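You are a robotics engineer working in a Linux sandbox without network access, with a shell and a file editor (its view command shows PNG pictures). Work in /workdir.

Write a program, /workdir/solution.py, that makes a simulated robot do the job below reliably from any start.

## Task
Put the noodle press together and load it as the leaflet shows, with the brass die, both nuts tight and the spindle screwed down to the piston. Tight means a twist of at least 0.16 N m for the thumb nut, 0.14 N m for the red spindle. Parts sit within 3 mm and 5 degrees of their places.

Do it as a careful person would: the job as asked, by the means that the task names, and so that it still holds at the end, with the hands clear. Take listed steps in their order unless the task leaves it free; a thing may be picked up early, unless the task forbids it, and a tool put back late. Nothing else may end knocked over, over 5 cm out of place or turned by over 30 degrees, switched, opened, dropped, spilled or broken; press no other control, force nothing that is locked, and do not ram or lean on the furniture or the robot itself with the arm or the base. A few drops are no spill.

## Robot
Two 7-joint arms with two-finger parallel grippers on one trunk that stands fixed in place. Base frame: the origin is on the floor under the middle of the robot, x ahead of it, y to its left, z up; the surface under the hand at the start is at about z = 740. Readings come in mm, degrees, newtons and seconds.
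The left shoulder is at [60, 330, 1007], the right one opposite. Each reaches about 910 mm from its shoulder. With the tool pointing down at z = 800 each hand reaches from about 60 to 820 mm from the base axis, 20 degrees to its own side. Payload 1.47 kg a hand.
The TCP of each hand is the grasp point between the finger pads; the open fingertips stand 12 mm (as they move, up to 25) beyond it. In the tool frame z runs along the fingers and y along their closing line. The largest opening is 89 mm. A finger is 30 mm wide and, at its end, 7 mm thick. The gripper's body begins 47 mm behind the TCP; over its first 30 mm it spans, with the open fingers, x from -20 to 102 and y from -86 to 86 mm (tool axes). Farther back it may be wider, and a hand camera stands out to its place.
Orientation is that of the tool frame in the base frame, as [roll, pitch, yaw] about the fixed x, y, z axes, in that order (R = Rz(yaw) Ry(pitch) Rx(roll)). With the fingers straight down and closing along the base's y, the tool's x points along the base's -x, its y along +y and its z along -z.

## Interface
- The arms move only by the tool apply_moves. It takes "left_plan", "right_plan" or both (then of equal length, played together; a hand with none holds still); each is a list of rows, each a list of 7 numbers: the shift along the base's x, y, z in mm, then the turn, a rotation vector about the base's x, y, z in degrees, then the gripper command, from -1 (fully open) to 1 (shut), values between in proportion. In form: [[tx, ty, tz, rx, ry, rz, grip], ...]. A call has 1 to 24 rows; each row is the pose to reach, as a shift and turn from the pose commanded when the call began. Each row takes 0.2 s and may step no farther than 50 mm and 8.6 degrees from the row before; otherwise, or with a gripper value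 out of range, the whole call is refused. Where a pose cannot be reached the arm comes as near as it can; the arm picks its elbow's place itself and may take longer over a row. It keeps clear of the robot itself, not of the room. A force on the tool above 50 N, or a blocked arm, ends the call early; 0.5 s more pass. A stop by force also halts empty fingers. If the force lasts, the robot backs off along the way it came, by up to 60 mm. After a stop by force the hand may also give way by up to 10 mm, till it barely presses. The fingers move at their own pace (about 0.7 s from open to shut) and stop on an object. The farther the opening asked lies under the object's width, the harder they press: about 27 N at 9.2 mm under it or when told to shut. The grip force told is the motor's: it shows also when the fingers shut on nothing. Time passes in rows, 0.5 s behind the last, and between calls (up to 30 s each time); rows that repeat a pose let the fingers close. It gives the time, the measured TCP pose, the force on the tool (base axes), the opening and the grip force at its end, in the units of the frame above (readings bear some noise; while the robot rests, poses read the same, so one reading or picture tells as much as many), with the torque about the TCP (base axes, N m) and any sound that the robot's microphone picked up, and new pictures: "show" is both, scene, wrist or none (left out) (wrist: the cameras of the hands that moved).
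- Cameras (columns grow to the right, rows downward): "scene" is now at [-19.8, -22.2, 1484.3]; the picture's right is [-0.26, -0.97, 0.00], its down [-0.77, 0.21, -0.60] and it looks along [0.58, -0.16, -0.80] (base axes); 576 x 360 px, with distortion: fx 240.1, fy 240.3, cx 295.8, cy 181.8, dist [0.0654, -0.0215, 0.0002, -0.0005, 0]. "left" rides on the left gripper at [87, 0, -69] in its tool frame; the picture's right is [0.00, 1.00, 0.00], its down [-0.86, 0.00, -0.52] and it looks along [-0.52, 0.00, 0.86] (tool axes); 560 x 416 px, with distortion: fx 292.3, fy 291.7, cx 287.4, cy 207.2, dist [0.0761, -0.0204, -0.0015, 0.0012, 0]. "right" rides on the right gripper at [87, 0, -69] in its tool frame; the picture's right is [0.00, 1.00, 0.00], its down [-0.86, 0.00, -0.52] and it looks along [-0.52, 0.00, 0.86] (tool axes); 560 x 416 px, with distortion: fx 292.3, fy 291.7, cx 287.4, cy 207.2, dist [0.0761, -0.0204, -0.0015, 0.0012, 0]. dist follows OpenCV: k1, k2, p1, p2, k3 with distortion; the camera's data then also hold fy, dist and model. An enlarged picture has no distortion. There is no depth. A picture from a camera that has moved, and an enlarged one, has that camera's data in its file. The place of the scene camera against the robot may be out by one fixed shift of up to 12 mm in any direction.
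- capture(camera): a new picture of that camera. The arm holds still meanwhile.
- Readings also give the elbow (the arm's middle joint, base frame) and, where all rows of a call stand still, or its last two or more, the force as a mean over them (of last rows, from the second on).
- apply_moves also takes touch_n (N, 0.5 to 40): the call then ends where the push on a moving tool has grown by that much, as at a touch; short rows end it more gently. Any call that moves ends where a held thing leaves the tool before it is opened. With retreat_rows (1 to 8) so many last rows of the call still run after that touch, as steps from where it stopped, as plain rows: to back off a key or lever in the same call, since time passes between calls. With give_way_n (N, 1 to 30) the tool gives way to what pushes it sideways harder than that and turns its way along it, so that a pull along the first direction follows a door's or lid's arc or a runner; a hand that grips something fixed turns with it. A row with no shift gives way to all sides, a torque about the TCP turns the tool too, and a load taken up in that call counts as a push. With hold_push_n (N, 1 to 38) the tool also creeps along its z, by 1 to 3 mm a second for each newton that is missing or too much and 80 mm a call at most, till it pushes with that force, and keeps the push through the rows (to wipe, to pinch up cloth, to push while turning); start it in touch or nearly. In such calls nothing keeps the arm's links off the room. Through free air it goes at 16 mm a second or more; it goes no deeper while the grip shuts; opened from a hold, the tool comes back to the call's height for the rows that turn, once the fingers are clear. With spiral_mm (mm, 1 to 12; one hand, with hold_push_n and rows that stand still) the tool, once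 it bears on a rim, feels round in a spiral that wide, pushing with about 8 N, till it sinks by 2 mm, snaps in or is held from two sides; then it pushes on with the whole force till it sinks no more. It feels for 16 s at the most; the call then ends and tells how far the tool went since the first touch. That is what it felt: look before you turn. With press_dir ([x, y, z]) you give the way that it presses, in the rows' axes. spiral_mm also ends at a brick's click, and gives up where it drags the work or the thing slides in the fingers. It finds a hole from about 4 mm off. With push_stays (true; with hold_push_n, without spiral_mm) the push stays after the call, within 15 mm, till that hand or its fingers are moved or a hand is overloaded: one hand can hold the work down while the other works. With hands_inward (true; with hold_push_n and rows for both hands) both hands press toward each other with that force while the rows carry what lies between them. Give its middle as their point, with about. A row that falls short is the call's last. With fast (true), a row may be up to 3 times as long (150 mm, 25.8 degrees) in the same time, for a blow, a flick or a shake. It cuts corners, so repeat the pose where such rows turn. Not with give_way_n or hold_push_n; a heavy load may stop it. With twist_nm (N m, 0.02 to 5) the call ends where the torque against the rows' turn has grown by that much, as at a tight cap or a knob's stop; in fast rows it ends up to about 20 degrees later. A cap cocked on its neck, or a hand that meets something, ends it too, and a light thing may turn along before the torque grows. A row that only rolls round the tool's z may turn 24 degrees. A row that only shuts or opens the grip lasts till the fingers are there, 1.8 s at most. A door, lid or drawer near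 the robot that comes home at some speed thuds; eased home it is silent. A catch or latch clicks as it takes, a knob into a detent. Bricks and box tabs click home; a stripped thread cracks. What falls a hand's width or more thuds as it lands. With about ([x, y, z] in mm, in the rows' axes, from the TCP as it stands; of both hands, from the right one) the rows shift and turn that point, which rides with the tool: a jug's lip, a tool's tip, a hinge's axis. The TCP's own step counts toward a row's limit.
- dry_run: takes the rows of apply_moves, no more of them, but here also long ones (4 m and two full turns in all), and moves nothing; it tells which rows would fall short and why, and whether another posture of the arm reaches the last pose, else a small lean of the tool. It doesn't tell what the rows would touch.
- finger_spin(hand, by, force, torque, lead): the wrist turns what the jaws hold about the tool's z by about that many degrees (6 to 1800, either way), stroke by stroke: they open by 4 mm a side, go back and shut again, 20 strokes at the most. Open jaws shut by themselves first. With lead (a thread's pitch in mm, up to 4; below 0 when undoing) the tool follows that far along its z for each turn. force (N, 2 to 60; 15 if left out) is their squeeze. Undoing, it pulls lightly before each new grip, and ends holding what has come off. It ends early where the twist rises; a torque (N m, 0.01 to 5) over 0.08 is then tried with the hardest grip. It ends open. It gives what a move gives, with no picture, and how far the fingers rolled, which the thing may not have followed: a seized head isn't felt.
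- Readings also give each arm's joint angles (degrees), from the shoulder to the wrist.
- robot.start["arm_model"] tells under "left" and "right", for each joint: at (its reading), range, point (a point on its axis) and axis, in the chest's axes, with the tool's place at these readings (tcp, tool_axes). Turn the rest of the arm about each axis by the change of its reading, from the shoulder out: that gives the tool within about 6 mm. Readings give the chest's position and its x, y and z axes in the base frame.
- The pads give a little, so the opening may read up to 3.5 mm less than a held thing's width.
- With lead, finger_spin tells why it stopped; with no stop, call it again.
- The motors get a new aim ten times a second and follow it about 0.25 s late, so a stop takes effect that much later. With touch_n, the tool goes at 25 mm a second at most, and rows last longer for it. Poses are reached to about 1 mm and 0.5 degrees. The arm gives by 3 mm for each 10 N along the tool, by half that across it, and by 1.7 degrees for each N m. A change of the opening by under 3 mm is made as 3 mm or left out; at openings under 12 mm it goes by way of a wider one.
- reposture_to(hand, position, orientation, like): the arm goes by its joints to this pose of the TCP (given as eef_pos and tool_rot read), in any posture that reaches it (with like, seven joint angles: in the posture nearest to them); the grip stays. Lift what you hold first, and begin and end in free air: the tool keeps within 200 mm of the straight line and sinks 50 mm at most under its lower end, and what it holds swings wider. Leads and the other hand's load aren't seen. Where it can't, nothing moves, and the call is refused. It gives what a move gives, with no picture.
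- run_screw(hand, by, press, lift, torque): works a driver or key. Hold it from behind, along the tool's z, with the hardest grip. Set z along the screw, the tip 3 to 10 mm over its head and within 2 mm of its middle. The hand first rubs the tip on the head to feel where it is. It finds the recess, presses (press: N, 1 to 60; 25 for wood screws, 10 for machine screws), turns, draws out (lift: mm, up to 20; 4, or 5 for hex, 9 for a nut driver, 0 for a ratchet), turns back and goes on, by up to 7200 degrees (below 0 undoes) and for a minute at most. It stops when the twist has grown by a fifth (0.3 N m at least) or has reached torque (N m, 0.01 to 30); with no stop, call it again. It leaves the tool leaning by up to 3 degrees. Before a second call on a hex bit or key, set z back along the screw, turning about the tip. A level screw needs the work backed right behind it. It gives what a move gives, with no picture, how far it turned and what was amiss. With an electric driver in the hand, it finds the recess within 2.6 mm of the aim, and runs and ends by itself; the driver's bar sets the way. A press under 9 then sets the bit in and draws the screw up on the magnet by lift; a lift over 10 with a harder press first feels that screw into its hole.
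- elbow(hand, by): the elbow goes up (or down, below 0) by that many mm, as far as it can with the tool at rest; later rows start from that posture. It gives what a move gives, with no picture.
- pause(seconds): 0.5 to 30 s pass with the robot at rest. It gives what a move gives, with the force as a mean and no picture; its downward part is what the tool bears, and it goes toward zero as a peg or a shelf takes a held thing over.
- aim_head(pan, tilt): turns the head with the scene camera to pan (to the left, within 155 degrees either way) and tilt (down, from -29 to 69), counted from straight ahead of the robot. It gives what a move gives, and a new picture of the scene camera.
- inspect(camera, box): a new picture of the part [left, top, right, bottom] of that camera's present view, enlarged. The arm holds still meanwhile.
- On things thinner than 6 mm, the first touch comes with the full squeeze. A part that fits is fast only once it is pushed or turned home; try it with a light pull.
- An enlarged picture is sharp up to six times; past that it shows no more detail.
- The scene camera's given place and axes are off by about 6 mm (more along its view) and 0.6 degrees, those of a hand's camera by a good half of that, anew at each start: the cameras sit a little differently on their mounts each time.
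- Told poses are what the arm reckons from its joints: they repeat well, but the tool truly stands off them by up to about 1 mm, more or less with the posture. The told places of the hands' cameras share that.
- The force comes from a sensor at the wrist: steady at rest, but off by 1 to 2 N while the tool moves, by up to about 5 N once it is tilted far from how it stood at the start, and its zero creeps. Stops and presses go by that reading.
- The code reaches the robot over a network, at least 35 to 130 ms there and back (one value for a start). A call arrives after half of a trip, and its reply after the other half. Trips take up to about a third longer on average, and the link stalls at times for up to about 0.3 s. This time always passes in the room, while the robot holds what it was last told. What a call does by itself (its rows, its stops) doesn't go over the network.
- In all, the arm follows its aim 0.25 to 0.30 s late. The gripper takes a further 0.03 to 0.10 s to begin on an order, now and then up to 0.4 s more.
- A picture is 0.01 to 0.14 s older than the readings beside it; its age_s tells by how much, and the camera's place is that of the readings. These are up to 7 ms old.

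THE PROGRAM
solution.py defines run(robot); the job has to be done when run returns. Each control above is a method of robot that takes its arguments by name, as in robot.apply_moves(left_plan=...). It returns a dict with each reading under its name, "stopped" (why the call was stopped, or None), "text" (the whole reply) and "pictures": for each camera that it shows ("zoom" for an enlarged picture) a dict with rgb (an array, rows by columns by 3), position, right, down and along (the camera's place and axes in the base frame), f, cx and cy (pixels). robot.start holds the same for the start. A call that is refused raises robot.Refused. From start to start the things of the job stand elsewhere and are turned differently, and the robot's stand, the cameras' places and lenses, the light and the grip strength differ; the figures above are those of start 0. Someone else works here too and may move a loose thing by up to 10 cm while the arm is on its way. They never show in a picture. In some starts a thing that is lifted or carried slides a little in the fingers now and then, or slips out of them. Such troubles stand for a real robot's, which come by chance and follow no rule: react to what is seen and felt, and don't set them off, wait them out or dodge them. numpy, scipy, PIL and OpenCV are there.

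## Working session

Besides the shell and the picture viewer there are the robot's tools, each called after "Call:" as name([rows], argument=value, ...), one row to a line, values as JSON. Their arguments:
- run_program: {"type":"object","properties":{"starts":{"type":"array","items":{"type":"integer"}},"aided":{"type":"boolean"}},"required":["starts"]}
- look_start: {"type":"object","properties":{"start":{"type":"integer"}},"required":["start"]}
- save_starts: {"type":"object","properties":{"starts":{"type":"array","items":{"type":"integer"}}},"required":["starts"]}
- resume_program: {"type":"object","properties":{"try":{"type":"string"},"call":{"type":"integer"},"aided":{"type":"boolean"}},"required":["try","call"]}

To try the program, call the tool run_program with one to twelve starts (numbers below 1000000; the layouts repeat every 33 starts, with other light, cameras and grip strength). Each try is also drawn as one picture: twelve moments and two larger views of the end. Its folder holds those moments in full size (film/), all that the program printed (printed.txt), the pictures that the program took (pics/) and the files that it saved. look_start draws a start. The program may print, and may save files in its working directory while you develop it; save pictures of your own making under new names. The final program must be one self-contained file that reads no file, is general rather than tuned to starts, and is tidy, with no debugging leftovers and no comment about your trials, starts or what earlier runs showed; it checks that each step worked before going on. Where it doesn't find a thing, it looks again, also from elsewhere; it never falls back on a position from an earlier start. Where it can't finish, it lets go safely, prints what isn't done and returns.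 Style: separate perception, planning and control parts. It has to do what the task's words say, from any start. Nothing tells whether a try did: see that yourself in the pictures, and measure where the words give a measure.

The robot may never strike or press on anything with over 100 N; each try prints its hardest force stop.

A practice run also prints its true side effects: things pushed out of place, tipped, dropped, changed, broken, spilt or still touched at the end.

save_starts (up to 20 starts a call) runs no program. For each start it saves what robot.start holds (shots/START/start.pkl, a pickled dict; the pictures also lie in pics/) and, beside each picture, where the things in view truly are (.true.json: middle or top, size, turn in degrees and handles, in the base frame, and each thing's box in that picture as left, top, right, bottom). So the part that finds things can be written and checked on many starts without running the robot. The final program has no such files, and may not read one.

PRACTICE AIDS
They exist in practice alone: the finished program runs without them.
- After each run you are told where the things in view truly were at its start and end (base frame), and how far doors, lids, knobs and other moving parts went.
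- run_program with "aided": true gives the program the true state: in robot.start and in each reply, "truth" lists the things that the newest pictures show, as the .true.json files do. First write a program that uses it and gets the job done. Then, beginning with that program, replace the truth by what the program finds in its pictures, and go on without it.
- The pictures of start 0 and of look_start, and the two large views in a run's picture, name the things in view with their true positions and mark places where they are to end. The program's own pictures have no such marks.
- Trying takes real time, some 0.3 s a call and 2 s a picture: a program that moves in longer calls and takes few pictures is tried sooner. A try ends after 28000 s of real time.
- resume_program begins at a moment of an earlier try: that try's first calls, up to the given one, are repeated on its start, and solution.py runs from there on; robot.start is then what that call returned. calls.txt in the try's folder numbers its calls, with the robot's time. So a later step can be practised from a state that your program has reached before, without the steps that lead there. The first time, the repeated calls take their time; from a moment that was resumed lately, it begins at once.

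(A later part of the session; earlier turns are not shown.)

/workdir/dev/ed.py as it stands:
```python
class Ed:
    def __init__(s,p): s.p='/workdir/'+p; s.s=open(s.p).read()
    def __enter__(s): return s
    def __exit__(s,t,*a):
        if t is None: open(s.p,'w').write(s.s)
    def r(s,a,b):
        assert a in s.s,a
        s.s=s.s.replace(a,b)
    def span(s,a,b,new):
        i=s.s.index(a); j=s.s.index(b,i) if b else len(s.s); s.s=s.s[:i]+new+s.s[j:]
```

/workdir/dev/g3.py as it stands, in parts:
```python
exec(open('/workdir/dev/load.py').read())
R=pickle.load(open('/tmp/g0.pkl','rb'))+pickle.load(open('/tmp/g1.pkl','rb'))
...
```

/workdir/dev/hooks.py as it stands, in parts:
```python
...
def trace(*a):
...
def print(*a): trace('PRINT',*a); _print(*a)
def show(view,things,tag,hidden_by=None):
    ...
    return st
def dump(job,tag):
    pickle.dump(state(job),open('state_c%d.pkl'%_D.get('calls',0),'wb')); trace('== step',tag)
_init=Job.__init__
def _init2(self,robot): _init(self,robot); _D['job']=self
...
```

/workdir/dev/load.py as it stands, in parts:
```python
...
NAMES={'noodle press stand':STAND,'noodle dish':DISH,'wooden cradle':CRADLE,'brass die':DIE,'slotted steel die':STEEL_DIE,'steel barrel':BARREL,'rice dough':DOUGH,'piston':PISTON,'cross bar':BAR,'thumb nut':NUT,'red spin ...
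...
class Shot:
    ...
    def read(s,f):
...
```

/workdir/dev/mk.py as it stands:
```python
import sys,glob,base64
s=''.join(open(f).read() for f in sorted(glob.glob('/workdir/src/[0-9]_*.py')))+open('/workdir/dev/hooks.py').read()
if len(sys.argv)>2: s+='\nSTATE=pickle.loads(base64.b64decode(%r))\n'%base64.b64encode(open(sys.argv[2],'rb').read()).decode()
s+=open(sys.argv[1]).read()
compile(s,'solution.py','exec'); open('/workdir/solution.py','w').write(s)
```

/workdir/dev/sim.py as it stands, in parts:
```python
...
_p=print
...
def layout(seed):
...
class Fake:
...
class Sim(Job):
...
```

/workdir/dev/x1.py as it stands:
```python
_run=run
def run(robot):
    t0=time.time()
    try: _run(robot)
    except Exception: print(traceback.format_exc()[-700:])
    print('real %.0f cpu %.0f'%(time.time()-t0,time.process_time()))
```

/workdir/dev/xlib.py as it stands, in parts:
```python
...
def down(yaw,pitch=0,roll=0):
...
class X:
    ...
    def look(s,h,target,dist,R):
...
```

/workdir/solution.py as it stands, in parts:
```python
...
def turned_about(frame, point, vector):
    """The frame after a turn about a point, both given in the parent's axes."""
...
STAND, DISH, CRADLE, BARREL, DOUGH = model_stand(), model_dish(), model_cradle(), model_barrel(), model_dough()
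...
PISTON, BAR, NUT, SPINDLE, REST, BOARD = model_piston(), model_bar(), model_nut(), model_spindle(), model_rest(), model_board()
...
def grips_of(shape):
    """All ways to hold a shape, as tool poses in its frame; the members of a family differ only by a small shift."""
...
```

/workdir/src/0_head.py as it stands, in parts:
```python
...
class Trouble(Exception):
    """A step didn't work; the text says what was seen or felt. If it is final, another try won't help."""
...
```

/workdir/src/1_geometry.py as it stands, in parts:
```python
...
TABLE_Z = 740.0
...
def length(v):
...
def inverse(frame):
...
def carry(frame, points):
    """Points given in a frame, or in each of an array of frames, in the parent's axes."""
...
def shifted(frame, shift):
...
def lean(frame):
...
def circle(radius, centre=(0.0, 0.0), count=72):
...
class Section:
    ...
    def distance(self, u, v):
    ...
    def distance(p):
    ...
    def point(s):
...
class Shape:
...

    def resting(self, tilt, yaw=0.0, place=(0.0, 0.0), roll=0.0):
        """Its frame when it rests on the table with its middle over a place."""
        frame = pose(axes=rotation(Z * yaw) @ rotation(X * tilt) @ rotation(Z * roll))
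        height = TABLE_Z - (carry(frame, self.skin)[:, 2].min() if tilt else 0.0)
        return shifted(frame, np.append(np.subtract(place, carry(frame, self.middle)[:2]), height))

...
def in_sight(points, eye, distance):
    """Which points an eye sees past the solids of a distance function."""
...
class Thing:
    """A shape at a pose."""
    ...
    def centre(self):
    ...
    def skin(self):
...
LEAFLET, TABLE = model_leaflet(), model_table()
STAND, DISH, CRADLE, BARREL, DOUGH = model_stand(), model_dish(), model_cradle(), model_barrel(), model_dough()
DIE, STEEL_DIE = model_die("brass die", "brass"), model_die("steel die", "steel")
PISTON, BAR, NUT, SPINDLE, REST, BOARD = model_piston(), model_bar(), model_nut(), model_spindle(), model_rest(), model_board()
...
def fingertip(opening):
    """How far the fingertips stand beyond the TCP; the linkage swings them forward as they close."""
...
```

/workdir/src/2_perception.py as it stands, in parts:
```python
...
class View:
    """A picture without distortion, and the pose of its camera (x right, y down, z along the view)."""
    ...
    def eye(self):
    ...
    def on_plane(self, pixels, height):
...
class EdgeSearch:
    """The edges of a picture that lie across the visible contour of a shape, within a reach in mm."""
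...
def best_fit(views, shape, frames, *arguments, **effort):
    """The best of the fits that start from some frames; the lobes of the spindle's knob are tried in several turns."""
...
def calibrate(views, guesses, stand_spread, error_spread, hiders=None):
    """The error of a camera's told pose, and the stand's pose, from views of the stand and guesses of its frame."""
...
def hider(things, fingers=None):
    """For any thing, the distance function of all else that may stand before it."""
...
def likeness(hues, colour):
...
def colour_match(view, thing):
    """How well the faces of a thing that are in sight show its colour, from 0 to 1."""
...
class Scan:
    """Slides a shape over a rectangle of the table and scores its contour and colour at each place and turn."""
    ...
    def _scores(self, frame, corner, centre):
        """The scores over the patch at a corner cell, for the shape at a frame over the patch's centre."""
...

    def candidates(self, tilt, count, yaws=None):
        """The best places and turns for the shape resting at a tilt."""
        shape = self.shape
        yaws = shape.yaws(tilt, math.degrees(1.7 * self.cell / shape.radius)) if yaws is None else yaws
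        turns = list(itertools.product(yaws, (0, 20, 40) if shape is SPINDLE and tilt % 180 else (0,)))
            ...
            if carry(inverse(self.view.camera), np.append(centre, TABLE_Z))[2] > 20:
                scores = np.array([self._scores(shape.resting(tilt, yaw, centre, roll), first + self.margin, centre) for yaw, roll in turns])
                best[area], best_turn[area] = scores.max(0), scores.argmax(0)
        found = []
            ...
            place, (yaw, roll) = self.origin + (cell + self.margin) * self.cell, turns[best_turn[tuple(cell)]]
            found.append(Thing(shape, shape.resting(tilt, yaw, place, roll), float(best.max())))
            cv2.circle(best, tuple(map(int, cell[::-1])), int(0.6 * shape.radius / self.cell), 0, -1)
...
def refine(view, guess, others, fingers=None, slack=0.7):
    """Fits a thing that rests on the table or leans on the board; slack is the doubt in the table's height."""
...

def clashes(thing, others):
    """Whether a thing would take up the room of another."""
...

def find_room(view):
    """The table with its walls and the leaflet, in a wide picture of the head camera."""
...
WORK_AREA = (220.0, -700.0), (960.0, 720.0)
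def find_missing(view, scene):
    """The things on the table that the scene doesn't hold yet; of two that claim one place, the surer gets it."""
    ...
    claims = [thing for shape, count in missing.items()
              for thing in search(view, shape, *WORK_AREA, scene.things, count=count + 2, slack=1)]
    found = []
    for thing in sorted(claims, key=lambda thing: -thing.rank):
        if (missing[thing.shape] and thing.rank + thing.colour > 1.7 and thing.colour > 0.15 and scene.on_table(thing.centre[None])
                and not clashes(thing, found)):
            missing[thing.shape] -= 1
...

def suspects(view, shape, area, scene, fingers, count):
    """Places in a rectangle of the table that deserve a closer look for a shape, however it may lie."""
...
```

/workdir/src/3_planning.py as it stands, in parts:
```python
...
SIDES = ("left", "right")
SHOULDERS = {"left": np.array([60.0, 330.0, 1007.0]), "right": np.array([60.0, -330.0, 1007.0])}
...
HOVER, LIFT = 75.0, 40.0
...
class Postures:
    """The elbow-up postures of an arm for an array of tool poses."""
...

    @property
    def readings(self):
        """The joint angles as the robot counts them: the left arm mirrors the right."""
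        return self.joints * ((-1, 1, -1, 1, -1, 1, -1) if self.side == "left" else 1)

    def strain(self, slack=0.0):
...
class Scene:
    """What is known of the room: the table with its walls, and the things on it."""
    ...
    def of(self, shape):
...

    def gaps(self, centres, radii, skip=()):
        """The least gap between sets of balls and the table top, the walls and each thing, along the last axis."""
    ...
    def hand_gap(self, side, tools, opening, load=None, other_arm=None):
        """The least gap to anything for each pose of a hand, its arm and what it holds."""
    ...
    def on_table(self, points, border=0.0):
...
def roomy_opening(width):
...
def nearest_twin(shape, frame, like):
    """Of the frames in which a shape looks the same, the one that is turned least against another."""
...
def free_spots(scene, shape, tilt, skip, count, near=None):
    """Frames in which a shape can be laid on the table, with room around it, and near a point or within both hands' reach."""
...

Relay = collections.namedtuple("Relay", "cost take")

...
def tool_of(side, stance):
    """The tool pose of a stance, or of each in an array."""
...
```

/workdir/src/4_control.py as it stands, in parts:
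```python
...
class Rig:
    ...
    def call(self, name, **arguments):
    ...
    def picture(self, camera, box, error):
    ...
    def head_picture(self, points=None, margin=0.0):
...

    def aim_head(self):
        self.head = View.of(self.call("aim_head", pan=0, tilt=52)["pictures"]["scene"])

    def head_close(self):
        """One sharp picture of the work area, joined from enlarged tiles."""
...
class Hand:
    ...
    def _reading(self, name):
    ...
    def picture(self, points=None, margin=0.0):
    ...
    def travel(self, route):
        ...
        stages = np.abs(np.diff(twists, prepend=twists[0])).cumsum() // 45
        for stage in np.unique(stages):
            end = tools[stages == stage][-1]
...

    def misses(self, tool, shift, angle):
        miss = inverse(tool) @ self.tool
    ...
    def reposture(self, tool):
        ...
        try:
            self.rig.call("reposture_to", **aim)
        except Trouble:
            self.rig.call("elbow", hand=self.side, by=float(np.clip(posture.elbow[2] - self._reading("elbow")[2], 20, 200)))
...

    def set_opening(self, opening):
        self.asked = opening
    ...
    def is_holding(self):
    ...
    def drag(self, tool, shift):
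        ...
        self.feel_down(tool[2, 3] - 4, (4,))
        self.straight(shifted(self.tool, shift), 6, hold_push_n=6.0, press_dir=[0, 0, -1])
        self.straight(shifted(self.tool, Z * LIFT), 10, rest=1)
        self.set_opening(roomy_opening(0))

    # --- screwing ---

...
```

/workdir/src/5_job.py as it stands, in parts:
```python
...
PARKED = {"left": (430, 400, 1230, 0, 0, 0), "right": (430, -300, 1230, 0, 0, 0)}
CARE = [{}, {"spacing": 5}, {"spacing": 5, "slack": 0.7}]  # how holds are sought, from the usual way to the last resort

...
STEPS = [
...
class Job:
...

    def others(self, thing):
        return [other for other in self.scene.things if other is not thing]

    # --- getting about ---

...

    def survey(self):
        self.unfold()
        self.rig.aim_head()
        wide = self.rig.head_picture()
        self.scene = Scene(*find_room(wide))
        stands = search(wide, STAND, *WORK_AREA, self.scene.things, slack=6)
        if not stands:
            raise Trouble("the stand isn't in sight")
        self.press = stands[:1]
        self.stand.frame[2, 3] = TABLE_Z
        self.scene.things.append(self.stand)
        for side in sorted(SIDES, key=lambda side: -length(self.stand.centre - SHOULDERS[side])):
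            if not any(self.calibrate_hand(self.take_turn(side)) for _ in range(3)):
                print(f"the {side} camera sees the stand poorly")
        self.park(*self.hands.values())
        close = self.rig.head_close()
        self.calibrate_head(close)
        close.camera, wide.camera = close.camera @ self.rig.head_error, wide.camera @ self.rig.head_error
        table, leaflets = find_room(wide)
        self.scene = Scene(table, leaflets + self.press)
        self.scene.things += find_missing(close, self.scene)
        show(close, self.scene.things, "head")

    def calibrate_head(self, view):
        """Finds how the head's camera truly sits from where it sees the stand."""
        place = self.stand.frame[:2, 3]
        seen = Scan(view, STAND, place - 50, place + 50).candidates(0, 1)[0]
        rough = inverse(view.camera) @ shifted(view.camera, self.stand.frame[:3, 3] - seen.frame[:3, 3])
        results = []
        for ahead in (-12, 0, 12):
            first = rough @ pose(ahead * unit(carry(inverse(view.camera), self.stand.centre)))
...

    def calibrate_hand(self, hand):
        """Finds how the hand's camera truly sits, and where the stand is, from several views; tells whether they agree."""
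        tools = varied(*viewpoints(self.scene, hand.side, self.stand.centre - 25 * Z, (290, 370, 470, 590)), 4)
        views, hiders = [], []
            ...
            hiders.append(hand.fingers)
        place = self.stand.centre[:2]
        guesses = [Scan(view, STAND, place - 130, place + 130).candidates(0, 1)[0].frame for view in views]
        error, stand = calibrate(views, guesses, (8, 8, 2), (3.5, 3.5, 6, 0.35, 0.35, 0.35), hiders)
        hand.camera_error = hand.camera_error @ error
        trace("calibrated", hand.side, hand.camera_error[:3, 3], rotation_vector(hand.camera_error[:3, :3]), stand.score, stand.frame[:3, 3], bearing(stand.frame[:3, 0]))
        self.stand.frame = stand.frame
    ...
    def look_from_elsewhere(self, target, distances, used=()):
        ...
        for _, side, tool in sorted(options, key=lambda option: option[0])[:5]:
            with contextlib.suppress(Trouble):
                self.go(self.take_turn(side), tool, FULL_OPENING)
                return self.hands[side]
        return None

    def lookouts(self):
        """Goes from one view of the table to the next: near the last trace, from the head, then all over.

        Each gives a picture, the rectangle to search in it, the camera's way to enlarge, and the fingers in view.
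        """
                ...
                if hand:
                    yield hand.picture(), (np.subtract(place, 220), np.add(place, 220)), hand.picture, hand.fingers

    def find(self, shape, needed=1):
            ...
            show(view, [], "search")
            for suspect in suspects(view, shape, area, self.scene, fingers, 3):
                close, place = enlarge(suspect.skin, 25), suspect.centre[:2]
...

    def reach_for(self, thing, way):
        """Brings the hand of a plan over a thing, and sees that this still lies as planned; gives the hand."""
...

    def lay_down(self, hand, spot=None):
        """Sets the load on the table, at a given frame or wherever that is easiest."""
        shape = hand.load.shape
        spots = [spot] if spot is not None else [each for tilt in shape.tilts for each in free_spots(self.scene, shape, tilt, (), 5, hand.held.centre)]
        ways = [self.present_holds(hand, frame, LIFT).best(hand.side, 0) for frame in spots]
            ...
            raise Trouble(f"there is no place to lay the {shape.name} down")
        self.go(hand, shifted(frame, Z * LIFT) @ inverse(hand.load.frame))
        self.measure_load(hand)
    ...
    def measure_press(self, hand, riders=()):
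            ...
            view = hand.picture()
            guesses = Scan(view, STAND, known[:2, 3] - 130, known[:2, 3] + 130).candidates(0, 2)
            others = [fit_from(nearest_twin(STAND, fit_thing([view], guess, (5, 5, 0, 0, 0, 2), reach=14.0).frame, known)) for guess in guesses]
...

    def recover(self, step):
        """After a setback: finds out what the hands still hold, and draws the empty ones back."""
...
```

```bash
cd /workdir && for d in runs/02[67]_*; do echo -n "$(grep -c calibrated $d/log.txt)/$(grep -c reposture $d/calls.txt) "; done; echo; cat runs/02[67]_*/log.txt | grep calibrated | sed 's/.*\] \(0\.[0-9]*\) \[.*/\1/' | sort | head -5 | tr '\n' ' '; cp -r src /tmp/src_before; python3 - <<'EOF'
import sys; sys.path.insert(0,'/workdir/dev')
from ed import Ed
with Ed('src/2_perception.py') as e:
    e.span('    def candidates(self, tilt, count, yaws=None):','        shape = self.shape\n        yaws','''    def candidates(self, tilt, count, yaws=None, floor=TABLE_Z):
        """The best places and turns for the shape resting at a tilt."""
''')
    e.r('''                scores = np.array([self._scores(shape.resting(tilt, yaw, centre, roll), first + self.margin, centre) for yaw, roll in turns])
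''','''                scores = np.array([self._scores(shape.resting(tilt, yaw, centre, roll, floor), first + self.margin, centre)
                                   for yaw, roll in turns])
''')
    e.r('shape.resting(tilt, yaw, place, roll), float','shape.resting(tilt, yaw, place, roll, floor), float')
    e.span('def clashes(thing, others):','def find_room(view):','''def least_outline(view, thing, hidden_by):
    """The share of a thing's contour that lies on edges, in the direction for which that share is least."""
    edges = EdgeSearch(view, thing.shape, inverse(view.camera) @ thing.frame, 2.0, hidden_by(thing))
    if len(edges.points) < 12:
        return 0.0
    matches = (edges.strength * np.exp(-0.5 * (edges.offsets / np.maximum(0.5, 0.7 * edges.pixel)[:, None]) ** 2)).max(1)
    weights = edges.weights * (circle(1.0, count=24) @ edges.across.T) ** 4
    return float((weights @ matches / (weights.sum(1) + 1.0)).min())


class Sighting(Thing):
    """A thing that a search has found; rank orders rivals, and trust is low where it may be a chance likeness."""

    SURE, LIKELY, FAINT = 0.56, 0.46, 0.3

    def __init__(self, view, guess, others, fingers, slack):
        fitted = refine(view, guess, others, fingers, slack)
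        super().__init__(fitted.shape, fitted.frame, fitted.score)
        self.colour = colour_match(view, self)
        self.rank = guess.score + self.score + 0.12 * (abs(lean(guess.frame) - self.shape.tilts[0]) < 1)
        self.trust = (self.score + least_outline(view, self, hider(others, fingers))) / 2
        self.mistaken = self.shape is DIE and colour_match(view, Thing(STEEL_DIE, self.frame)) > 0.2 + 2 * self.colour

    def fits_into(self, scene):
        """Whether there is room for it; a sure one may have nudged its neighbours or overhang the table."""
        if self.trust >= self.SURE:
            return not clashes(self, scene.things, 12.0)
        return scene.on_table(self.centre[None]) and scene.on_table(self.skin, -12.0) and not clashes(self, scene.things)


def clashes(thing, others, overlap=3.0):
    """Whether a thing would take up the room of another."""
    return any(min(other.distance(thing.skin).min(), thing.distance(other.skin).min()) < -overlap
               or length(other.centre - thing.centre) < 15
               for other in others if BOARD not in (other.shape, thing.shape) or other.shape is thing.shape)


def around(point, reach):
    return np.subtract(point[:2], reach), np.add(point[:2], reach)


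def search(view, shape, area, scene, tilts=None, count=3, fingers=None, slack=0.7, least=0.33, floor=TABLE_Z):
    """The things of a shape that a picture shows in a rectangle of the table, the likeliest first."""
    scan = Scan(view, shape, *area)
    guesses = [guess for tilt in tilts or shape.tilts[:1] for guess in scan.candidates(tilt, count, floor=floor) if guess.score > 0.45
               and all(in_sight(guess.centre[None], view.eye, screen.distance)[0] for screen in scene.of(LEAFLET))]
    sightings = [Sighting(view, guess, scene.things, fingers, slack) for guess in guesses]
    return sorted((each for each in sightings if each.score > least and not each.mistaken and each.fits_into(scene)),
                  key=lambda each: -each.rank)


''')
    e.r('search(view, shape, *WORK_AREA, scene.things, count=count + 2, slack=1)','search(view, shape, WORK_AREA, scene, count=count + 2, slack=1)')
    e.r('''        if (missing[thing.shape] and thing.rank + thing.colour > 1.7 and thing.colour > 0.15 and scene.on_table(thing.centre[None])
                and not clashes(thing, found)):''','''        if (missing[thing.shape] and thing.rank + thing.colour > 1.7 and thing.colour > 0.15
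                and scene.on_table(thing.centre[None]) and not clashes(thing, found)):''')
    e.span('def suspects(',None,'''DECKS = {STAND: 28.0, CRADLE: 16.0}  # the heights of broad tops on which a fallen part may stay


def search_about(view, thing, scene, fingers, slack=0.7):
    """The likeliest sighting of a thing about where it is thought to rest, however it may lie; None if there is none."""
    floor = TABLE_Z if thing.lies_on_table else thing.skin[:, 2].min()
    found = search(view, thing.shape, around(thing.centre, 22), scene, thing.shape.tilts, 1, fingers, slack, floor=floor)
    return found[0] if found else None


def suspects(view, shape, area, scene, fingers):
    """Sightings in a rectangle, on the table or on what stands there, that deserve a closer look."""
    found = search(view, shape, area, scene, shape.tilts, 3, fingers, 1.0, 0.25)
    for deck in scene.things:
        low, high = np.maximum(deck.skin.min(0)[:2], area[0]), np.minimum(deck.skin.max(0)[:2], area[1])
        if deck.shape in DECKS and (high - low).min() > 20:
            floor = deck.frame[2, 3] + DECKS[deck.shape]
            found += [each for each in search(view, shape, (low, high), scene, shape.tilts, 2, fingers, 1.0, floor=floor)
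                      if deck.distance(np.append(each.centre[:2], floor)) < 4]
    distinct = []
    for each in sorted(found, key=lambda each: -each.rank):
        if all(length(other.centre - each.centre) > 20 for other in distinct):
            distinct.append(each)
    return distinct


def spot(view, shape, area, scene, enlarge, fingers):
    """The most trusted sighting of a shape in a rectangle, or None; enlarge takes a closer picture of some points."""
    best = None
    for suspect in suspects(view, shape, area, scene, fingers)[:3]:
        if best is None or best.trust < Sighting.SURE:
            close = enlarge(suspect.skin, 25)
            seen = search_about(close, suspect, scene, fingers, 1.5)
            trace("   suspect", suspect.centre, suspect.trust, suspect.rank, seen and (round(lean(seen.frame)), round(seen.trust, 2), round(seen.rank, 2), round(seen.colour, 2)))
            show(close, [seen] if seen else [], "suspect")
            best = most_trusted(best, seen)
    return best


def most_trusted(*sightings):
    return max(filter(None, sightings), key=lambda each: each.trust, default=None)
''')
with Ed('src/1_geometry.py') as e:
    e.r('''place=(0.0, 0.0), roll=0.0):
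        """Its frame when it rests on the table with its middle over a place."""''','''place=(0.0, 0.0), roll=0.0, floor=TABLE_Z):
        """Its frame when it rests on a level floor with its middle over a place."""''')
    e.r('height = TABLE_Z - (carry','height = floor - (carry')
with Ed('src/3_planning.py') as e:
    e.r('''    def gaps(self, centres''','''    def without(self, thing):
        return Scene(self.table, [other for other in self.things if other is not thing])

    def gaps(self, centres''')
    e.r('''Relay = collections''','''def as_it_hangs(side, load, opening, spot):
    """The frame in which a load comes to the table over a spot when the tool points straight down."""
    tool = tool_of(side, (*carry(spot, load.shape.middle)[:2], TABLE_Z + max(load.skin[:, 2].max(), fingertip(opening) + 4), 0, 0, 0))
    return tool @ load.frame


Relay = collections''')
with Ed('src/4_control.py') as e:
    e.span('''        for stage in np.unique(stages):''','''    def misses(''','''        way_back = [self.tool]
        for stage in np.unique(stages):
            end = tools[stages == stage][-1]
            posture = Postures(self.side, end)
            self.follow(tools[stages == stage], rest=1)
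            way_back[:0] = tools[stages == stage][::-1]
            if self.misses(end, 6.0, 3.0) or np.abs(self.joints - posture.readings).max() > 18:
                self.reposture(end)
            if self.misses(end, 6.0, 3.0) or length(self._reading("elbow") - posture.elbow) > 90:
                self.straight(end)
                self.follow(way_back, rest=1)
                raise Trouble(f"the {self.side} arm doesn't get to its aim in a good posture")

''')
    e.span('''        try:
            self.rig.call("reposture_to", **aim)''','''    def set_opening''','''        with contextlib.suppress(Trouble):
            try:
                self.rig.call("reposture_to", **aim)
            except Trouble:
                trace("reposture refused")
                self.rig.call("elbow", hand=self.side, by=float(np.clip(posture.elbow[2] - self._reading("elbow")[2], 20, 200)))
                self.rig.call("reposture_to", **aim)

''')
    e.r('''    def aim_head(self):
        self.head = View.of(self.call("aim_head", pan=0, tilt=52)["pictures"]["scene"])''','''    def aim_head(self, pan=0, tilt=52):
        self.head = View.of(self.call("aim_head", pan=pan, tilt=tilt)["pictures"]["scene"])''')
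    e.r('''        self.straight(shifted(self.tool, shift), 6, hold_push_n=6.0, press_dir=[0, 0, -1])
''','''        trace("drag from", self.tool[:3, 3], "planned", tool[:3, 3], self._reading("ft_force"), self.tool[:3, 2])
        self.straight(shifted(self.tool, shift), 6, hold_push_n=6.0, press_dir=[0, 0, -1])
        trace("drag to", self.tool[:3, 3], self._reading("ft_force"))
        show(self.picture(), [], "dragged")
''')
    e.r('''        self.set_opening(roomy_opening(0))
''','''        self.set_opening(roomy_opening(0))
        show(self.picture(), [], "dragged")
''')
with Ed('src/5_job.py') as e:
    e.span('    def others(self, thing):','    # --- getting about','''    @property
    def steps_left(self):
        return STEPS[max(len(self.press) - 1, 0):]

''')
    e.span('    def survey(self):','    def calibrate_head','''    def survey(self):
        """Finds the stand, calibrates the cameras on it, and finds what else is on the table."""
        self.persist(self.unfold)
        self.find_stand()
        for side in sorted(SIDES, key=lambda side: -length(self.stand.centre - SHOULDERS[side])):
            if not any(self.persist(self.calibrate_hand, side) for _ in range(3)):
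                print(f"the {side} camera sees the stand poorly")
        self.persist(self.park, *self.hands.values())
        self.rig.aim_head()
        close = self.rig.head_close()
        self.calibrate_head(close)
        close.camera = close.camera @ self.rig.head_error
        table, leaflets = find_room(self.rig.head_picture())
        self.scene = Scene(table, leaflets + self.press)
        self.scene.things += find_missing(close, self.scene)
        show(close, self.scene.things, "head")

    def find_stand(self):
        for aim in ((0, 52), (20, 45), (-20, 45), (0, 62)):
            self.rig.aim_head(*aim)
            wide = self.rig.head_picture()
            self.scene = Scene(*find_room(wide))
            self.press = search(wide, STAND, WORK_AREA, self.scene, slack=6)[:1]
            if self.press:
                self.stand.frame[2, 3] = TABLE_Z
                self.scene.things.append(self.stand)
                return
        raise Trouble("the stand is nowhere to be seen", final=True)

''')
    e.r('''        place = self.stand.frame[:2, 3]
        seen = Scan(view, STAND, place - 50, place + 50)''','''        seen = Scan(view, STAND, *around(self.stand.centre, 50))''')
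    e.r('''    def calibrate_hand(self, hand):
        """Finds how the hand's camera truly sits, and where the stand is, from several views; tells whether they agree."""
        tools''','''    def calibrate_hand(self, side):
        """Finds how a hand's camera truly sits, and where the stand is, from several views; tells whether they agree."""
        hand = self.take_turn(side)
        hand.camera_error = np.eye(4)
        tools''')
    e.r('''        place = self.stand.centre[:2]
        guesses = [Scan(view, STAND, place - 130, place + 130).candidates(0, 1)[0].frame for view in views]
        error, stand = calibrate(views, guesses, (8, 8, 2), (3.5, 3.5, 6, 0.35, 0.35, 0.35), hiders)
        hand.camera_error = hand.camera_error @ error
''','''        guesses = [Scan(view, STAND, *around(self.stand.centre, 130)).candidates(0, 1)[0].frame for view in views]
        hand.camera_error, stand = calibrate(views, guesses, (8, 8, 2), (3.5, 3.5, 6, 0.35, 0.35, 0.35), hiders)
''')
    e.r('Scan(view, STAND, known[:2, 3] - 130, known[:2, 3] + 130)','Scan(view, STAND, *around(known[:3, 3], 130))')
    e.r('hand.picture(), (np.subtract(place, 220), np.add(place, 220)), hand.picture','hand.picture(), around(place, 220), hand.picture')
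    e.span('''            for suspect in suspects(view, shape, area, self.scene, fingers, 3):''','''    def reach_for''','''            seen = spot(view, shape, area, self.scene, enlarge, fingers)
            found = seen is not None and (seen.trust >= Sighting.SURE or self.stands_a_closer_look(seen, view.eye))
            if found or count > 0 and enough:
                self.scene.things += [seen] if found else []
                self.last_seen = None
                return
        raise Trouble(f"the {shape.name} is nowhere to be seen", final=True)

    def stands_a_closer_look(self, seen, eye):
        """Whether a thing that was faintly seen from an eye also shows from near by and from another side."""
        if seen.trust < Sighting.FAINT or self.is_doubted(seen):
            return False
        hand = self.look_from_elsewhere(seen.centre, (220, 290, 380), [eye])
        if hand and self.look_for(hand, seen):
            return True
        self.doubted.append(seen)
        return False

    # --- taking ---

    def look_for(self, hand, thing):
        """Measures a loose thing from above; tells whether it is in sight. A faint likeness counts only where it is expected."""
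        scene, view = self.scene.without(thing), hand.picture(thing.skin, 20)
        if not thing.lies_on_table:
            seen = best_fit([view], thing.shape, [thing.frame], (3, 3, 3, 5, 5, 4), hider(scene.things, hand.fingers))
            trace("look up there", thing.shape.name, seen.centre - thing.centre, seen.score)
            show(view, [seen], "look")
            if seen.score > Sighting.LIKELY:
                thing.frame = nearest_twin(thing.shape, seen.frame, thing.frame)
                return True
        seen = search_about(view, thing, scene, hand.fingers)
        trace("look", thing.shape.name, seen and (seen.centre - thing.centre, round(seen.trust, 2), round(seen.rank, 2), round(seen.colour, 2), round(lean(seen.frame), 1)))
        show(view, [seen] if seen else [], "look")
        if seen and seen.trust < (Sighting.FAINT + 0.06 if length(seen.centre - thing.centre) < 6 else Sighting.LIKELY):
            seen = None
        if seen is None or seen.trust < Sighting.SURE:
            wide = hand.picture()
            show(wide, [], "search")
            other = spot(wide, thing.shape, around(thing.centre, 130), scene, hand.picture, hand.fingers)
            if other and other.trust > Sighting.LIKELY and (seen is None or length(other.centre - seen.centre) > 6):
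                seen = most_trusted(seen, other)
        if seen:
            thing.frame = nearest_twin(thing.shape, seen.frame, thing.frame)
        return seen is not None

''')
    e.span('''        spots = [spot] if spot is not None''','''        self.go(hand, shifted(frame, Z * LIFT) @ inverse(hand.load.frame))''','''        frames = [frame] if frame is not None else [each for tilt in shape.tilts
                                                    for each in free_spots(self.scene, shape, tilt, (), 5, hand.held.centre)]
        for choice in (frames, [as_it_hangs(hand.side, hand.load, hand.opening, each) for each in frames]):
            ways = [self.present_holds(hand, each, LIFT).best(hand.side, 0) for each in choice]
            ways = [(cost + length(each[:3, 3] - hand.held.centre) / 60 + 3 * (abs(lean(each) - shape.tilts[0]) > 10), each)
                    for cost, each in ways if np.isfinite(cost)]
            if ways:
                break
        else:
            raise Trouble(f"there is no place to lay the {shape.name} down")
        frame = min(ways, key=lambda way: way[0])[1]
''')
    e.r('def lay_down(self, hand, spot=None):','def lay_down(self, hand, frame=None):')
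    e.span('    def recover(self, step):',None,'''    def recover(self):
        """After a setback: finds out what the hands still hold, and draws the empty ones back."""
        for hand in self.hands.values():
            if hand.load is not None and not hand.is_holding():
                trace("lost", hand.load.shape.name, "at", hand.held.centre)
                held, step = hand.held, self.steps_left[0]
                seat = self.seat_of(step, step.fall if step.thread else 0)
                if held.shape is step.shape and length((held.frame - seat)[:2, 3]) < 10:
                    self.pending = Thing(step.shape, seat)
                    self.scene.things.append(self.pending)
                else:
                    self.last_seen = held.centre
                hand.let_go()
            elif hand.load is None and self.scene and self.scene.hand_gap(hand.side, hand.tool[None], hand.opening)[0] < 8:
                hand.let_go()

    def persist(self, action, *arguments):
        """Does something, again after each setback, and gives its result."""
        for setbacks in itertools.count():
            dump(self, len(self.press) - 1)
            try:
                if setbacks:
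                    self.recover()
                result = action(*arguments)
                self.tries.clear()
                return result
            except Trouble as trouble:
                print(f"setback: {trouble}")
                if trouble.final or setbacks >= MOST_SETBACKS:
                    raise

    def complete(self):
        for action, step in itertools.product((self.bring_forward, self.install), self.steps_left):
            self.persist(action, step)

    def withdraw(self, hand):
        """Lays down what a hand may hold, and takes it clear of the work."""
        if hand.load is not None:
            self.lay_down(hand)
        if self.scene:
            self.park(hand)


def run(robot):
    job = Job(robot)
    try:
        job.survey()
        job.complete()
        print("the press is put together and loaded")
    except Exception as trouble:
        print(f"stopped: {trouble}")
        trace(traceback.format_exc())
        print("not done: " + ", ".join(step.shape.name for step in job.steps_left))
    for hand in sorted(job.hands.values(), key=lambda hand: hand.load is not None):
        with contextlib.suppress(Trouble):
            job.persist(job.withdraw, hand)
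''')
    e.r('''CARE = [''','''MOST_SETBACKS = 11
CARE = [''')
with Ed('dev/hooks.py') as e:
    e.r('''def dump(job,tag):
''','''def dump(job,tag):
    if not job.scene: return
''')
EOF
grep -n "self.others\|search(" src/*.py
```

```text
2/11 2/6 2/14 2/13 2/6 2/12 2/11 2/7 2/8 2/10 2/15 2/7 2/19 2/13 2/12 2/11 2/14 2/15 2/14 2/13 2/8 2/11 2/14 2/8 
0.47 0.50 0.50 0.50 0.50 src/2_perception.py:443:def search(view, shape, area, scene, tilts=None, count=3, fingers=None, slack=0.7, least=0.33, floor=TABLE_Z):
src/2_perception.py:470:              for thing in search(view, shape, WORK_AREA, scene, count=count + 2, slack=1)]
src/2_perception.py:487:    found = search(view, thing.shape, around(thing.centre, 22), scene, thing.shape.tilts, 1, fingers, slack, floor=floor)
src/2_perception.py:493:    found = search(view, shape, area, scene, shape.tilts, 3, fingers, 1.0, 0.25)
src/2_perception.py:498:            found += [each for each in search(view, shape, (low, high), scene, shape.tilts, 2, fingers, 1.0, floor=floor)
src/5_job.py:102:            self.press = search(wide, STAND, WORK_AREA, self.scene, slack=6)[:1]
```

```bash
cd /workdir && export OMP_NUM_THREADS=1 && python3 - <<'EOF'
import sys; sys.path.insert(0,'/workdir/dev')
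from ed import Ed
with Ed('src/4_control.py') as e:
    e.r('''            if self.misses(end, 6.0, 3.0) or length(self._reading("elbow") - posture.elbow) > 90:
                self.straight(end)
                self.follow(way_back, rest=1)
                raise Trouble(f"the {self.side} arm doesn't get to its aim in a good posture")
''','''                if self.misses(end, 6.0, 3.0) or length(self._reading("elbow") - posture.elbow) > 90:
                    self.straight(way_back[1])
                    self.follow(way_back[1:], rest=1)
                    raise Trouble(f"the {self.side} arm doesn't get to its aim in a good posture")
''')
EOF
cat > dev/g4.py <<'EOF'
exec(open('/workdir/dev/load.py').read())
if sys.argv[1]=='head':
  for f in sorted(glob.glob('/workdir/runs/02[67]_*/v*_head.pkl')):
    s=Shot.__new__(Shot); s.read(f); t0=time.time()
    sc=Scene(s.scene.table,s.scene.of(LEAFLET)+s.press); F=find_missing(s.view,sc)
    old=[t for t in s.things if t not in sc.things]
    print(f[14:26],len(old),len(F),'lost',[t.shape.name for t in old if not any(n.shape is t.shape and length(n.centre-t.centre)<3 for n in F)],'new',[t.shape.name for t in F if not any(n.shape is t.shape and length(n.centre-t.centre)<3 for n in old)],'%.0fs'%(time.time()-t0),flush=True)
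else:
  for f in sorted(glob.glob('/workdir/runs/02[67]_*/v*_suspect.pkl')+glob.glob('/workdir/runs/033_*/v*.pkl')):
    s=Shot.__new__(Shot); s.read(f); v=s.view
    sh=s.shown[0].shape if s.shown else BAR if '033' in f else STEPS[len(s.press)-1].shape
    sc=Scene(s.scene.table,[t for t in s.things if t.shape is not sh or t in s.press])
    c=v.on_plane(np.array(v.rgb.shape[1::-1])/2.,TABLE_Z)[:2]; t0=time.time()
    F=suspects(v,sh,around(c,130),sc,s.fingers)
    tr=[q['centre'] for q in s.d['truth'] or [] if NAMES.get(q['name']) is sh]
    print(f[14:-4],sh.name,len(tr),[(round(lean(t.frame)),round(t.trust,2),round(min([length(t.centre-q) for q in tr],default=999))) for t in F[:3]],'%.1fs'%(time.time()-t0),flush=True)
EOF
(timeout 560 python3 dev/g4.py head > /tmp/h.txt & timeout 560 python3 dev/g4.py s; wait); cat /tmp/h.txt
```

```text
026_start13/v066_suspect thumb nut 2 [(0, 0.57, 3)] 0.7s
026_start14/v011_suspect cradle 1 [(0, 0.68, 1)] 0.6s
026_start5/v045_suspect cross bar 1 [(180, 0.54, 4), (180, 0.29, 59), (180, 0.27, 57)] 1.7s
026_start5/v047_suspect cross bar 1 [(180, 0.5, 4), (180, 0.3, 65), (180, 0.25, 54)] 1.2s
026_start5/v049_suspect cross bar 1 [(0, 0.72, 0), (180, 0.3, 65), (180, 0.26, 54)] 1.2s
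026_start5/v051_suspect cross bar 1 [(180, 0.54, 3), (180, 0.3, 61), (180, 0.27, 59)] 1.2s
026_start5/v053_suspect cross bar 1 [(0, 0.72, 0), (180, 0.29, 62), (180, 0.25, 57)] 1.3s
026_start5/v055_suspect cross bar 1 [(180, 0.53, 4), (180, 0.3, 64), (180, 0.25, 53)] 1.1s
026_start5/v057_suspect cross bar 1 [(180, 0.48, 4), (180, 0.3, 66), (180, 0.26, 52)] 1.2s
026_start5/v059_suspect cross bar 1 [(180, 0.49, 3), (180, 0.29, 59), (180, 0.25, 62)] 1.2s
026_start5/v061_suspect cross bar 1 [(180, 0.53, 4), (180, 0.3, 65), (180, 0.27, 54)] 1.1s
026_start9/v065_suspect thumb nut 2 [(0, 0.86, 1)] 0.9s
026_start9/v067_suspect thumb nut 2 [(0, 0.81, 1), (90, 0.17, 53)] 0.9s
026_start9/v069_suspect thumb nut 2 [(0, 0.82, 1), (90, 0.17, 51)] 0.7s
026_start9/v071_suspect thumb nut 2 [(0, 0.83, 1)] 0.8s
026_start9/v073_suspect thumb nut 2 [(0, 0.85, 1)] 0.9s
026_start9/v075_suspect thumb nut 2 [(0, 0.83, 1)] 0.7s
026_start9/v077_suspect thumb nut 2 [(0, 0.84, 1)] 0.9s
026_start9/v079_suspect thumb nut 2 [(0, 0.82, 1)] 0.6s
026_start9/v081_suspect thumb nut 2 [(0, 0.82, 1)] 0.9s
026_start9/v083_suspect thumb nut 2 [(0, 0.82, 1)] 0.8s
027_start0/v020_suspect brass die 1 [(180, 0.56, 1)] 0.2s
027_start0/v038_suspect dough 1 [(0, 0.79, 1), (9, 0.18, 31), (90, 0.22, 52)] 1.4s
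027_start0/v055_suspect cross bar 1 [(180, 0.68, 3), (90, 0.36, 20), (180, 0.48, 87)] 2.0s
027_start0/v059_suspect cross bar 1 [(180, 0.67, 3), (90, 0.34, 20), (180, 0.51, 92)] 1.8s
027_start0/v071_suspect thumb nut 2 [(0, 0.88, 1)] 0.8s
027_start11/v070_suspect spindle 1 [(72, 0.42, 2)] 2.0s
027_start14/v033_suspect dough 1 [(0, 0.66, 2), (10, 0.24, 37)] 1.0s
027_start14/v046_suspect piston 1 [(0, 0.85, 1), (180, 0.26, 25)] 1.2s
027_start17/v074_suspect spindle 1 [(74, 0.35, 3)] 1.5s
027_start17/v084_suspect spindle 1 [(75, 0.42, 2), (71, 0.28, 27), (179, 0.34, 25)] 2.3s
027_start19/v039_suspect piston 1 [(0, 0.79, 1)] 0.9s
027_start19/v073_suspect spindle 1 [(71, 0.68, 1), (71, 0.26, 33), (73, 0.2, 44)] 2.9s
027_start2/v029_suspect barrel 1 [(0, 0.88, 0), (90, 0.32, 79), (90, 0.28, 59)] 1.3s
027_start36/v065_suspect thumb nut 2 [(0, 0.86, 1)] 0.5s
033_start5/v001_search cross bar 1 [(180, 0.57, 3), (180, 0.29, 60), (90, 0.28, 184)] 1.3s
033_start5/v002_suspect cross bar 1 [(180, 0.55, 3), (180, 0.31, 59), (180, 0.24, 59)] 1.2s
033_start5/v003_look cross bar 1 [(0, 0.75, 1), (180, 0.38, 87), (90, 0.26, 60)] 1.3s
033_start5/v004_look cross bar 1 [(0, 0.75, 1), (180, 0.38, 87), (90, 0.26, 62)] 1.3s
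033_start5/v005_look cross bar 1 [(0, 0.63, 1), (90, 0.22, 63)] 1.5s
033_start5/v006_look cross bar 1 [(90, 0.21, 28)] 2.7s
033_start5/v007_look cross bar 1 [(0, 0.57, 1), (90, 0.19, 183)] 2.9s
033_start5/v008_search cross bar 1 [(90, 0.35, 138), (180, 0.25, 146)] 2.6s
033_start5/v009_suspect cross bar 1 [(0, 0.58, 1)] 1.6s
033_start5/v010_suspect cross bar 1 [(90, 0.21, 197), (180, 0.27, 263), (90, 0.15, 250)] 2.8s
033_start5/v011_look cross bar 1 [] 1.6s
033_start5/v012_look cross bar 1 [(90, 0.58, 434)] 1.7s
033_start5/v013_look cross bar 1 [(90, 0.29, 334)] 1.6s
033_start5/v014_look cross bar 1 [] 1.3s
033_start5/v015_look cross bar 1 [] 1.3s
033_start5/v016_look cross bar 1 [] 1.3s
033_start5/v017_look cross bar 1 [] 1.2s
033_start5/v018_look cross bar 1 [] 1.2s
026_start10/ 13 13 lost [] new [] 16s
026_start11/ 12 12 lost [] new [] 15s
026_start12/ 13 13 lost [] new [] 14s
026_start13/ 12 12 lost [] new [] 15s
026_start14/ 13 13 lost [] new [] 14s
026_start15/ 13 13 lost ['brass die'] new ['brass die'] 14s
026_start16/ 13 13 lost [] new [] 14s
026_start17/ 12 12 lost [] new [] 14s
026_start18/ 13 13 lost [] new [] 13s
026_start5/v 12 12 lost [] new [] 13s
026_start6/v 13 13 lost [] new [] 14s
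026_start9/v 12 12 lost [] new [] 14s
027_start0/v 13 13 lost [] new [] 14s
027_start11/ 12 12 lost [] new [] 15s
027_start14/ 13 13 lost [] new [] 14s
027_start17/ 12 12 lost [] new [] 14s
027_start19/ 13 13 lost [] new [] 14s
027_start2/v 13 13 lost [] new [] 14s
027_start34/ 13 13 lost [] new [] 14s
027_start36/ 13 13 lost [] new [] 14s
027_start39/ 13 13 lost [] new [] 14s
027_start4/v 13 13 lost [] new [] 14s
027_start40/ 13 13 lost [] new [] 13s
027_start41/ 13 13 lost [] new [] 13s
```

```bash
cd /workdir && export OMP_NUM_THREADS=1 && python3 - <<'EOF'
import sys; sys.path.insert(0,'/workdir/dev')
from ed import Ed
with Ed('src/2_perception.py') as e:
    e.span('''        """Whether there is room for it;''','def clashes','''        """Whether there is room for it; a trusted one may have nudged its neighbours or overhang the table."""
        return (scene.on_table(self.centre[None]) and (self.trust >= self.SURE or scene.on_table(self.skin, -12.0))
                and not clashes(self, scene.things, 14.0 if self.trust >= self.LIKELY else 3.0))


''')
    e.r('''                  key=lambda each: -each.rank)''','''                  key=lambda each: -each.rank - each.trust)''')
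    e.r('''sorted(found, key=lambda each: -each.rank):''','''sorted(found, key=lambda each: -each.rank - each.trust):''')
    e.r('''        if (missing[thing.shape] and thing.rank + thing.colour > 1.7 and thing.colour > 0.15
                and scene.on_table(thing.centre[None]) and not clashes(thing, found)):''','''        if missing[thing.shape] and thing.rank + thing.colour > 1.7 and thing.colour > 0.15 and not clashes(thing, found):''')
EOF
grep -v " J " runs/026_start15/log.txt | grep -i "die" | cut -c1-200 | head; python3 dev/g4.py s | grep "bar\|die\|spindle"; cat > dev/g5.py <<'EOF'
exec(open('/workdir/dev/load.py').read())
s=Shot('026_start15',1); sc=Scene(s.scene.table,s.scene.of(LEAFLET)+s.press)
print([(q['name'],q['centre']) for q in s.d['truth'] if 'die' in q['name']])
for sh in (DIE,STEEL_DIE):
  for t in search(s.view,sh,WORK_AREA,sc,count=3,slack=1): print(sh.name,t.centre,t.score,t.trust,t.rank,t.colour)
cv2.imwrite('/tmp/a.png',s.view.rgb[...,::-1])
EOF
python3 dev/g5.py
```

```text
[38 88s]    found steel die [494.08 277.11 749.88] 0 0.63 2.03 0.89
[38 88s]    found brass die [438.33 207.48 749.72] 0 0.51 1.96 0.72
[83 189s] plans brass die [('Carry', (4.5), 'right', (0, 0, 0))]
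[86 199s] look brass die [(([2.52, 1.25, 0.27]), 0.89, 2.43, 0.86, 0.0), (([ 1.42, -0.6 ,  0.66]), 0.64, 2.03, 0.84, 180.0)]
[91 207s] closed brass die 56.80 27.8 push [-0.6 -1.3  3.2]
[110 230s] placed brass die [-0.05 -0.35  0.58] 0.51 0.86
026_start5/v045_suspect cross bar 1 [(0, 0.71, 0), (180, 0.29, 59), (180, 0.27, 57)] 1.6s
026_start5/v047_suspect cross bar 1 [(0, 0.71, 1), (180, 0.3, 65), (180, 0.25, 54)] 1.1s
026_start5/v049_suspect cross bar 1 [(0, 0.72, 0), (180, 0.3, 65), (180, 0.26, 54)] 1.1s
026_start5/v051_suspect cross bar 1 [(0, 0.72, 0), (180, 0.3, 61), (180, 0.27, 59)] 1.2s
026_start5/v053_suspect cross bar 1 [(0, 0.72, 0), (180, 0.29, 62), (180, 0.25, 57)] 1.2s
026_start5/v055_suspect cross bar 1 [(0, 0.72, 0), (180, 0.3, 64), (180, 0.25, 53)] 1.1s
026_start5/v057_suspect cross bar 1 [(0, 0.7, 0), (180, 0.3, 66), (180, 0.26, 52)] 1.1s
026_start5/v059_suspect cross bar 1 [(0, 0.71, 0), (180, 0.29, 59), (180, 0.25, 62)] 1.1s
026_start5/v061_suspect cross bar 1 [(0, 0.71, 1), (180, 0.3, 65), (180, 0.27, 54)] 1.1s
027_start0/v020_suspect brass die 1 [(180, 0.56, 1)] 0.2s
027_start0/v055_suspect cross bar 1 [(180, 0.68, 3), (90, 0.36, 20), (180, 0.6, 68)] 2.0s
027_start0/v059_suspect cross bar 1 [(180, 0.67, 3), (90, 0.34, 20), (180, 0.6, 68)] 1.7s
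027_start11/v070_suspect spindle 1 [(72, 0.42, 2)] 2.0s
027_start17/v074_suspect spindle 1 [(74, 0.35, 3)] 1.4s
027_start17/v084_suspect spindle 1 [(75, 0.42, 2), (71, 0.28, 27), (179, 0.34, 25)] 2.3s
027_start19/v073_suspect spindle 1 [(71, 0.68, 1), (71, 0.26, 33), (73, 0.2, 44)] 3.1s
027_start2/v029_suspect barrel 1 [(0, 0.88, 0), (90, 0.32, 79), (90, 0.28, 59)] 1.3s
033_start5/v001_search cross bar 1 [(180, 0.57, 3), (180, 0.29, 60), (90, 0.28, 184)] 1.2s
033_start5/v002_suspect cross bar 1 [(0, 0.71, 0), (180, 0.31, 59), (180, 0.24, 59)] 1.1s
033_start5/v003_look cross bar 1 [(0, 0.75, 1), (180, 0.38, 87), (90, 0.26, 60)] 1.2s
033_start5/v004_look cross bar 1 [(0, 0.75, 1), (180, 0.38, 87), (90, 0.26, 62)] 1.2s
033_start5/v005_look cross bar 1 [(0, 0.63, 1), (90, 0.22, 63)] 1.5s
033_start5/v006_look cross bar 1 [(0, 0.55, 1), (90, 0.21, 28)] 2.6s
033_start5/v007_look cross bar 1 [(0, 0.57, 1), (90, 0.19, 183)] 2.7s
033_start5/v008_search cross bar 1 [(0, 0.53, 2), (90, 0.35, 138), (180, 0.25, 146)] 2.5s
033_start5/v009_suspect cross bar 1 [(0, 0.58, 1), (180, 0.49, 91)] 1.5s
033_start5/v010_suspect cross bar 1 [(90, 0.21, 197), (180, 0.27, 263), (180, 0.2, 200)] 2.6s
033_start5/v011_look cross bar 1 [] 1.6s
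033_start5/v012_look cross bar 1 [(90, 0.58, 434)] 1.6s
033_start5/v013_look cross bar 1 [(90, 0.29, 334)] 1.6s
033_start5/v014_look cross bar 1 [] 1.2s
033_start5/v015_look cross bar 1 [] 1.3s
033_start5/v016_look cross bar 1 [] 1.3s
033_start5/v017_look cross bar 1 [] 1.2s
033_start5/v018_look cross bar 1 [] 1.1s
[('brass die', [439.0, 209.0, 750.0])]
brass die [441.52 209.6  750.13] 0.5111616253852844 0.45343050723016265 1.9675373387336732 0.8168020248413086
brass die [ 478.21 -484.53  749.81] 0.3782547414302826 0.3261966573891397 1.0868815433979035 0.01662614941596985
steel die [493.71 276.93 750.31] 0.6330636739730835 0.5989594046862947 2.058038945198059 0.8938829302787781
steel die [441.52 209.6  750.13] 0.5111616253852844 0.45343050723016265 1.5144212794303895 0.0006154599250294268
```

```bash
cd /workdir && export OMP_NUM_THREADS=1 && (python3 dev/sim.py [5,9] & python3 dev/sim.py [1,14]; wait); cat > dev/g6.py <<'EOF'
import sys; sys.argv=['x']; __name__='x'
exec(open('/workdir/dev/sim.py').read())
# lay_down fallback with odd grips
job=Sim(Fake()); job.scene=layout(0); job.press=job.scene.of(STAND)
for sh,ang in [(BAR,60),(CRADLE,70),(DISH,80),(DIE,70),(BARREL,50),(NUT,50),(SPINDLE,100)]:
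    h=job.hands['right']; g=[g for g in grips_of(sh) if g.family[1]==0][0]
    h.load=Thing(sh,turned_about(inverse(g.frame),Z*12,Y*ang)); h.rig.robot.w['right']=g.width; h.set_opening(0)
    try: job.lay_down(h); t=job.scene.things.pop(); _p(sh.name,lean(t.frame),t.skin[:,2].min())
    except Trouble as e: _p(e)
    F=[as_it_hangs('right',Thing(sh,turned_about(inverse(g.frame),Z*12,Y*ang)),g.width,f) for f in free_spots(job.scene,sh,0,(),5)]
    h.load=Thing(sh,turned_about(inverse(g.frame),Z*12,Y*ang)); h.rig.robot.w['right']=g.width; h.set_opening(0)
    _p([round(job.present_holds(h,f,LIFT).best('right',0)[0],1) for f in F]); h.load=None
    job.park(h)
EOF
python3 dev/g6.py; python3 dev/mk.py dev/x1.py && cp solution.py dev/sol_034.py
```

```text
1 ok cpu 21 t 253 wind 0 over 0 {} 
5 ok cpu 26 t 257 wind 0 over 0 {} 
14 ok cpu 16 t 234 wind 0 over 0 {} 
9 ok cpu 23 t 319 wind 0 over 0 {} 
cross bar 59.99999999999999 740.0
[np.float64(0.5), np.float64(0.4), np.float64(0.9), np.float64(0.3), np.float64(0.2)]
cradle 70.0 740.0
[np.float64(1.7), np.float64(0.2), np.float64(inf), np.float64(1.7), np.float64(inf)]
dish 80.09830485346266 740.0
[np.float64(0.5), np.float64(1.1), np.float64(0.3), np.float64(1.1), np.float64(inf)]
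brass die 70.0 740.0000000000001
[np.float64(0.7), np.float64(0.7), np.float64(0.8), np.float64(0.4), np.float64(1.5)]
barrel 0.0 740.0
[np.float64(0.6), np.float64(0.3), np.float64(0.5), np.float64(0.9), np.float64(0.3)]
thumb nut 50.0 740.0
[np.float64(1.6), np.float64(1.1), np.float64(1.5), np.float64(0.9), np.float64(0.7)]
spindle 71.0 739.1960324688141
[np.float64(1.0), np.float64(1.0), np.float64(1.1), np.float64(0.6), np.float64(0.6)]
```

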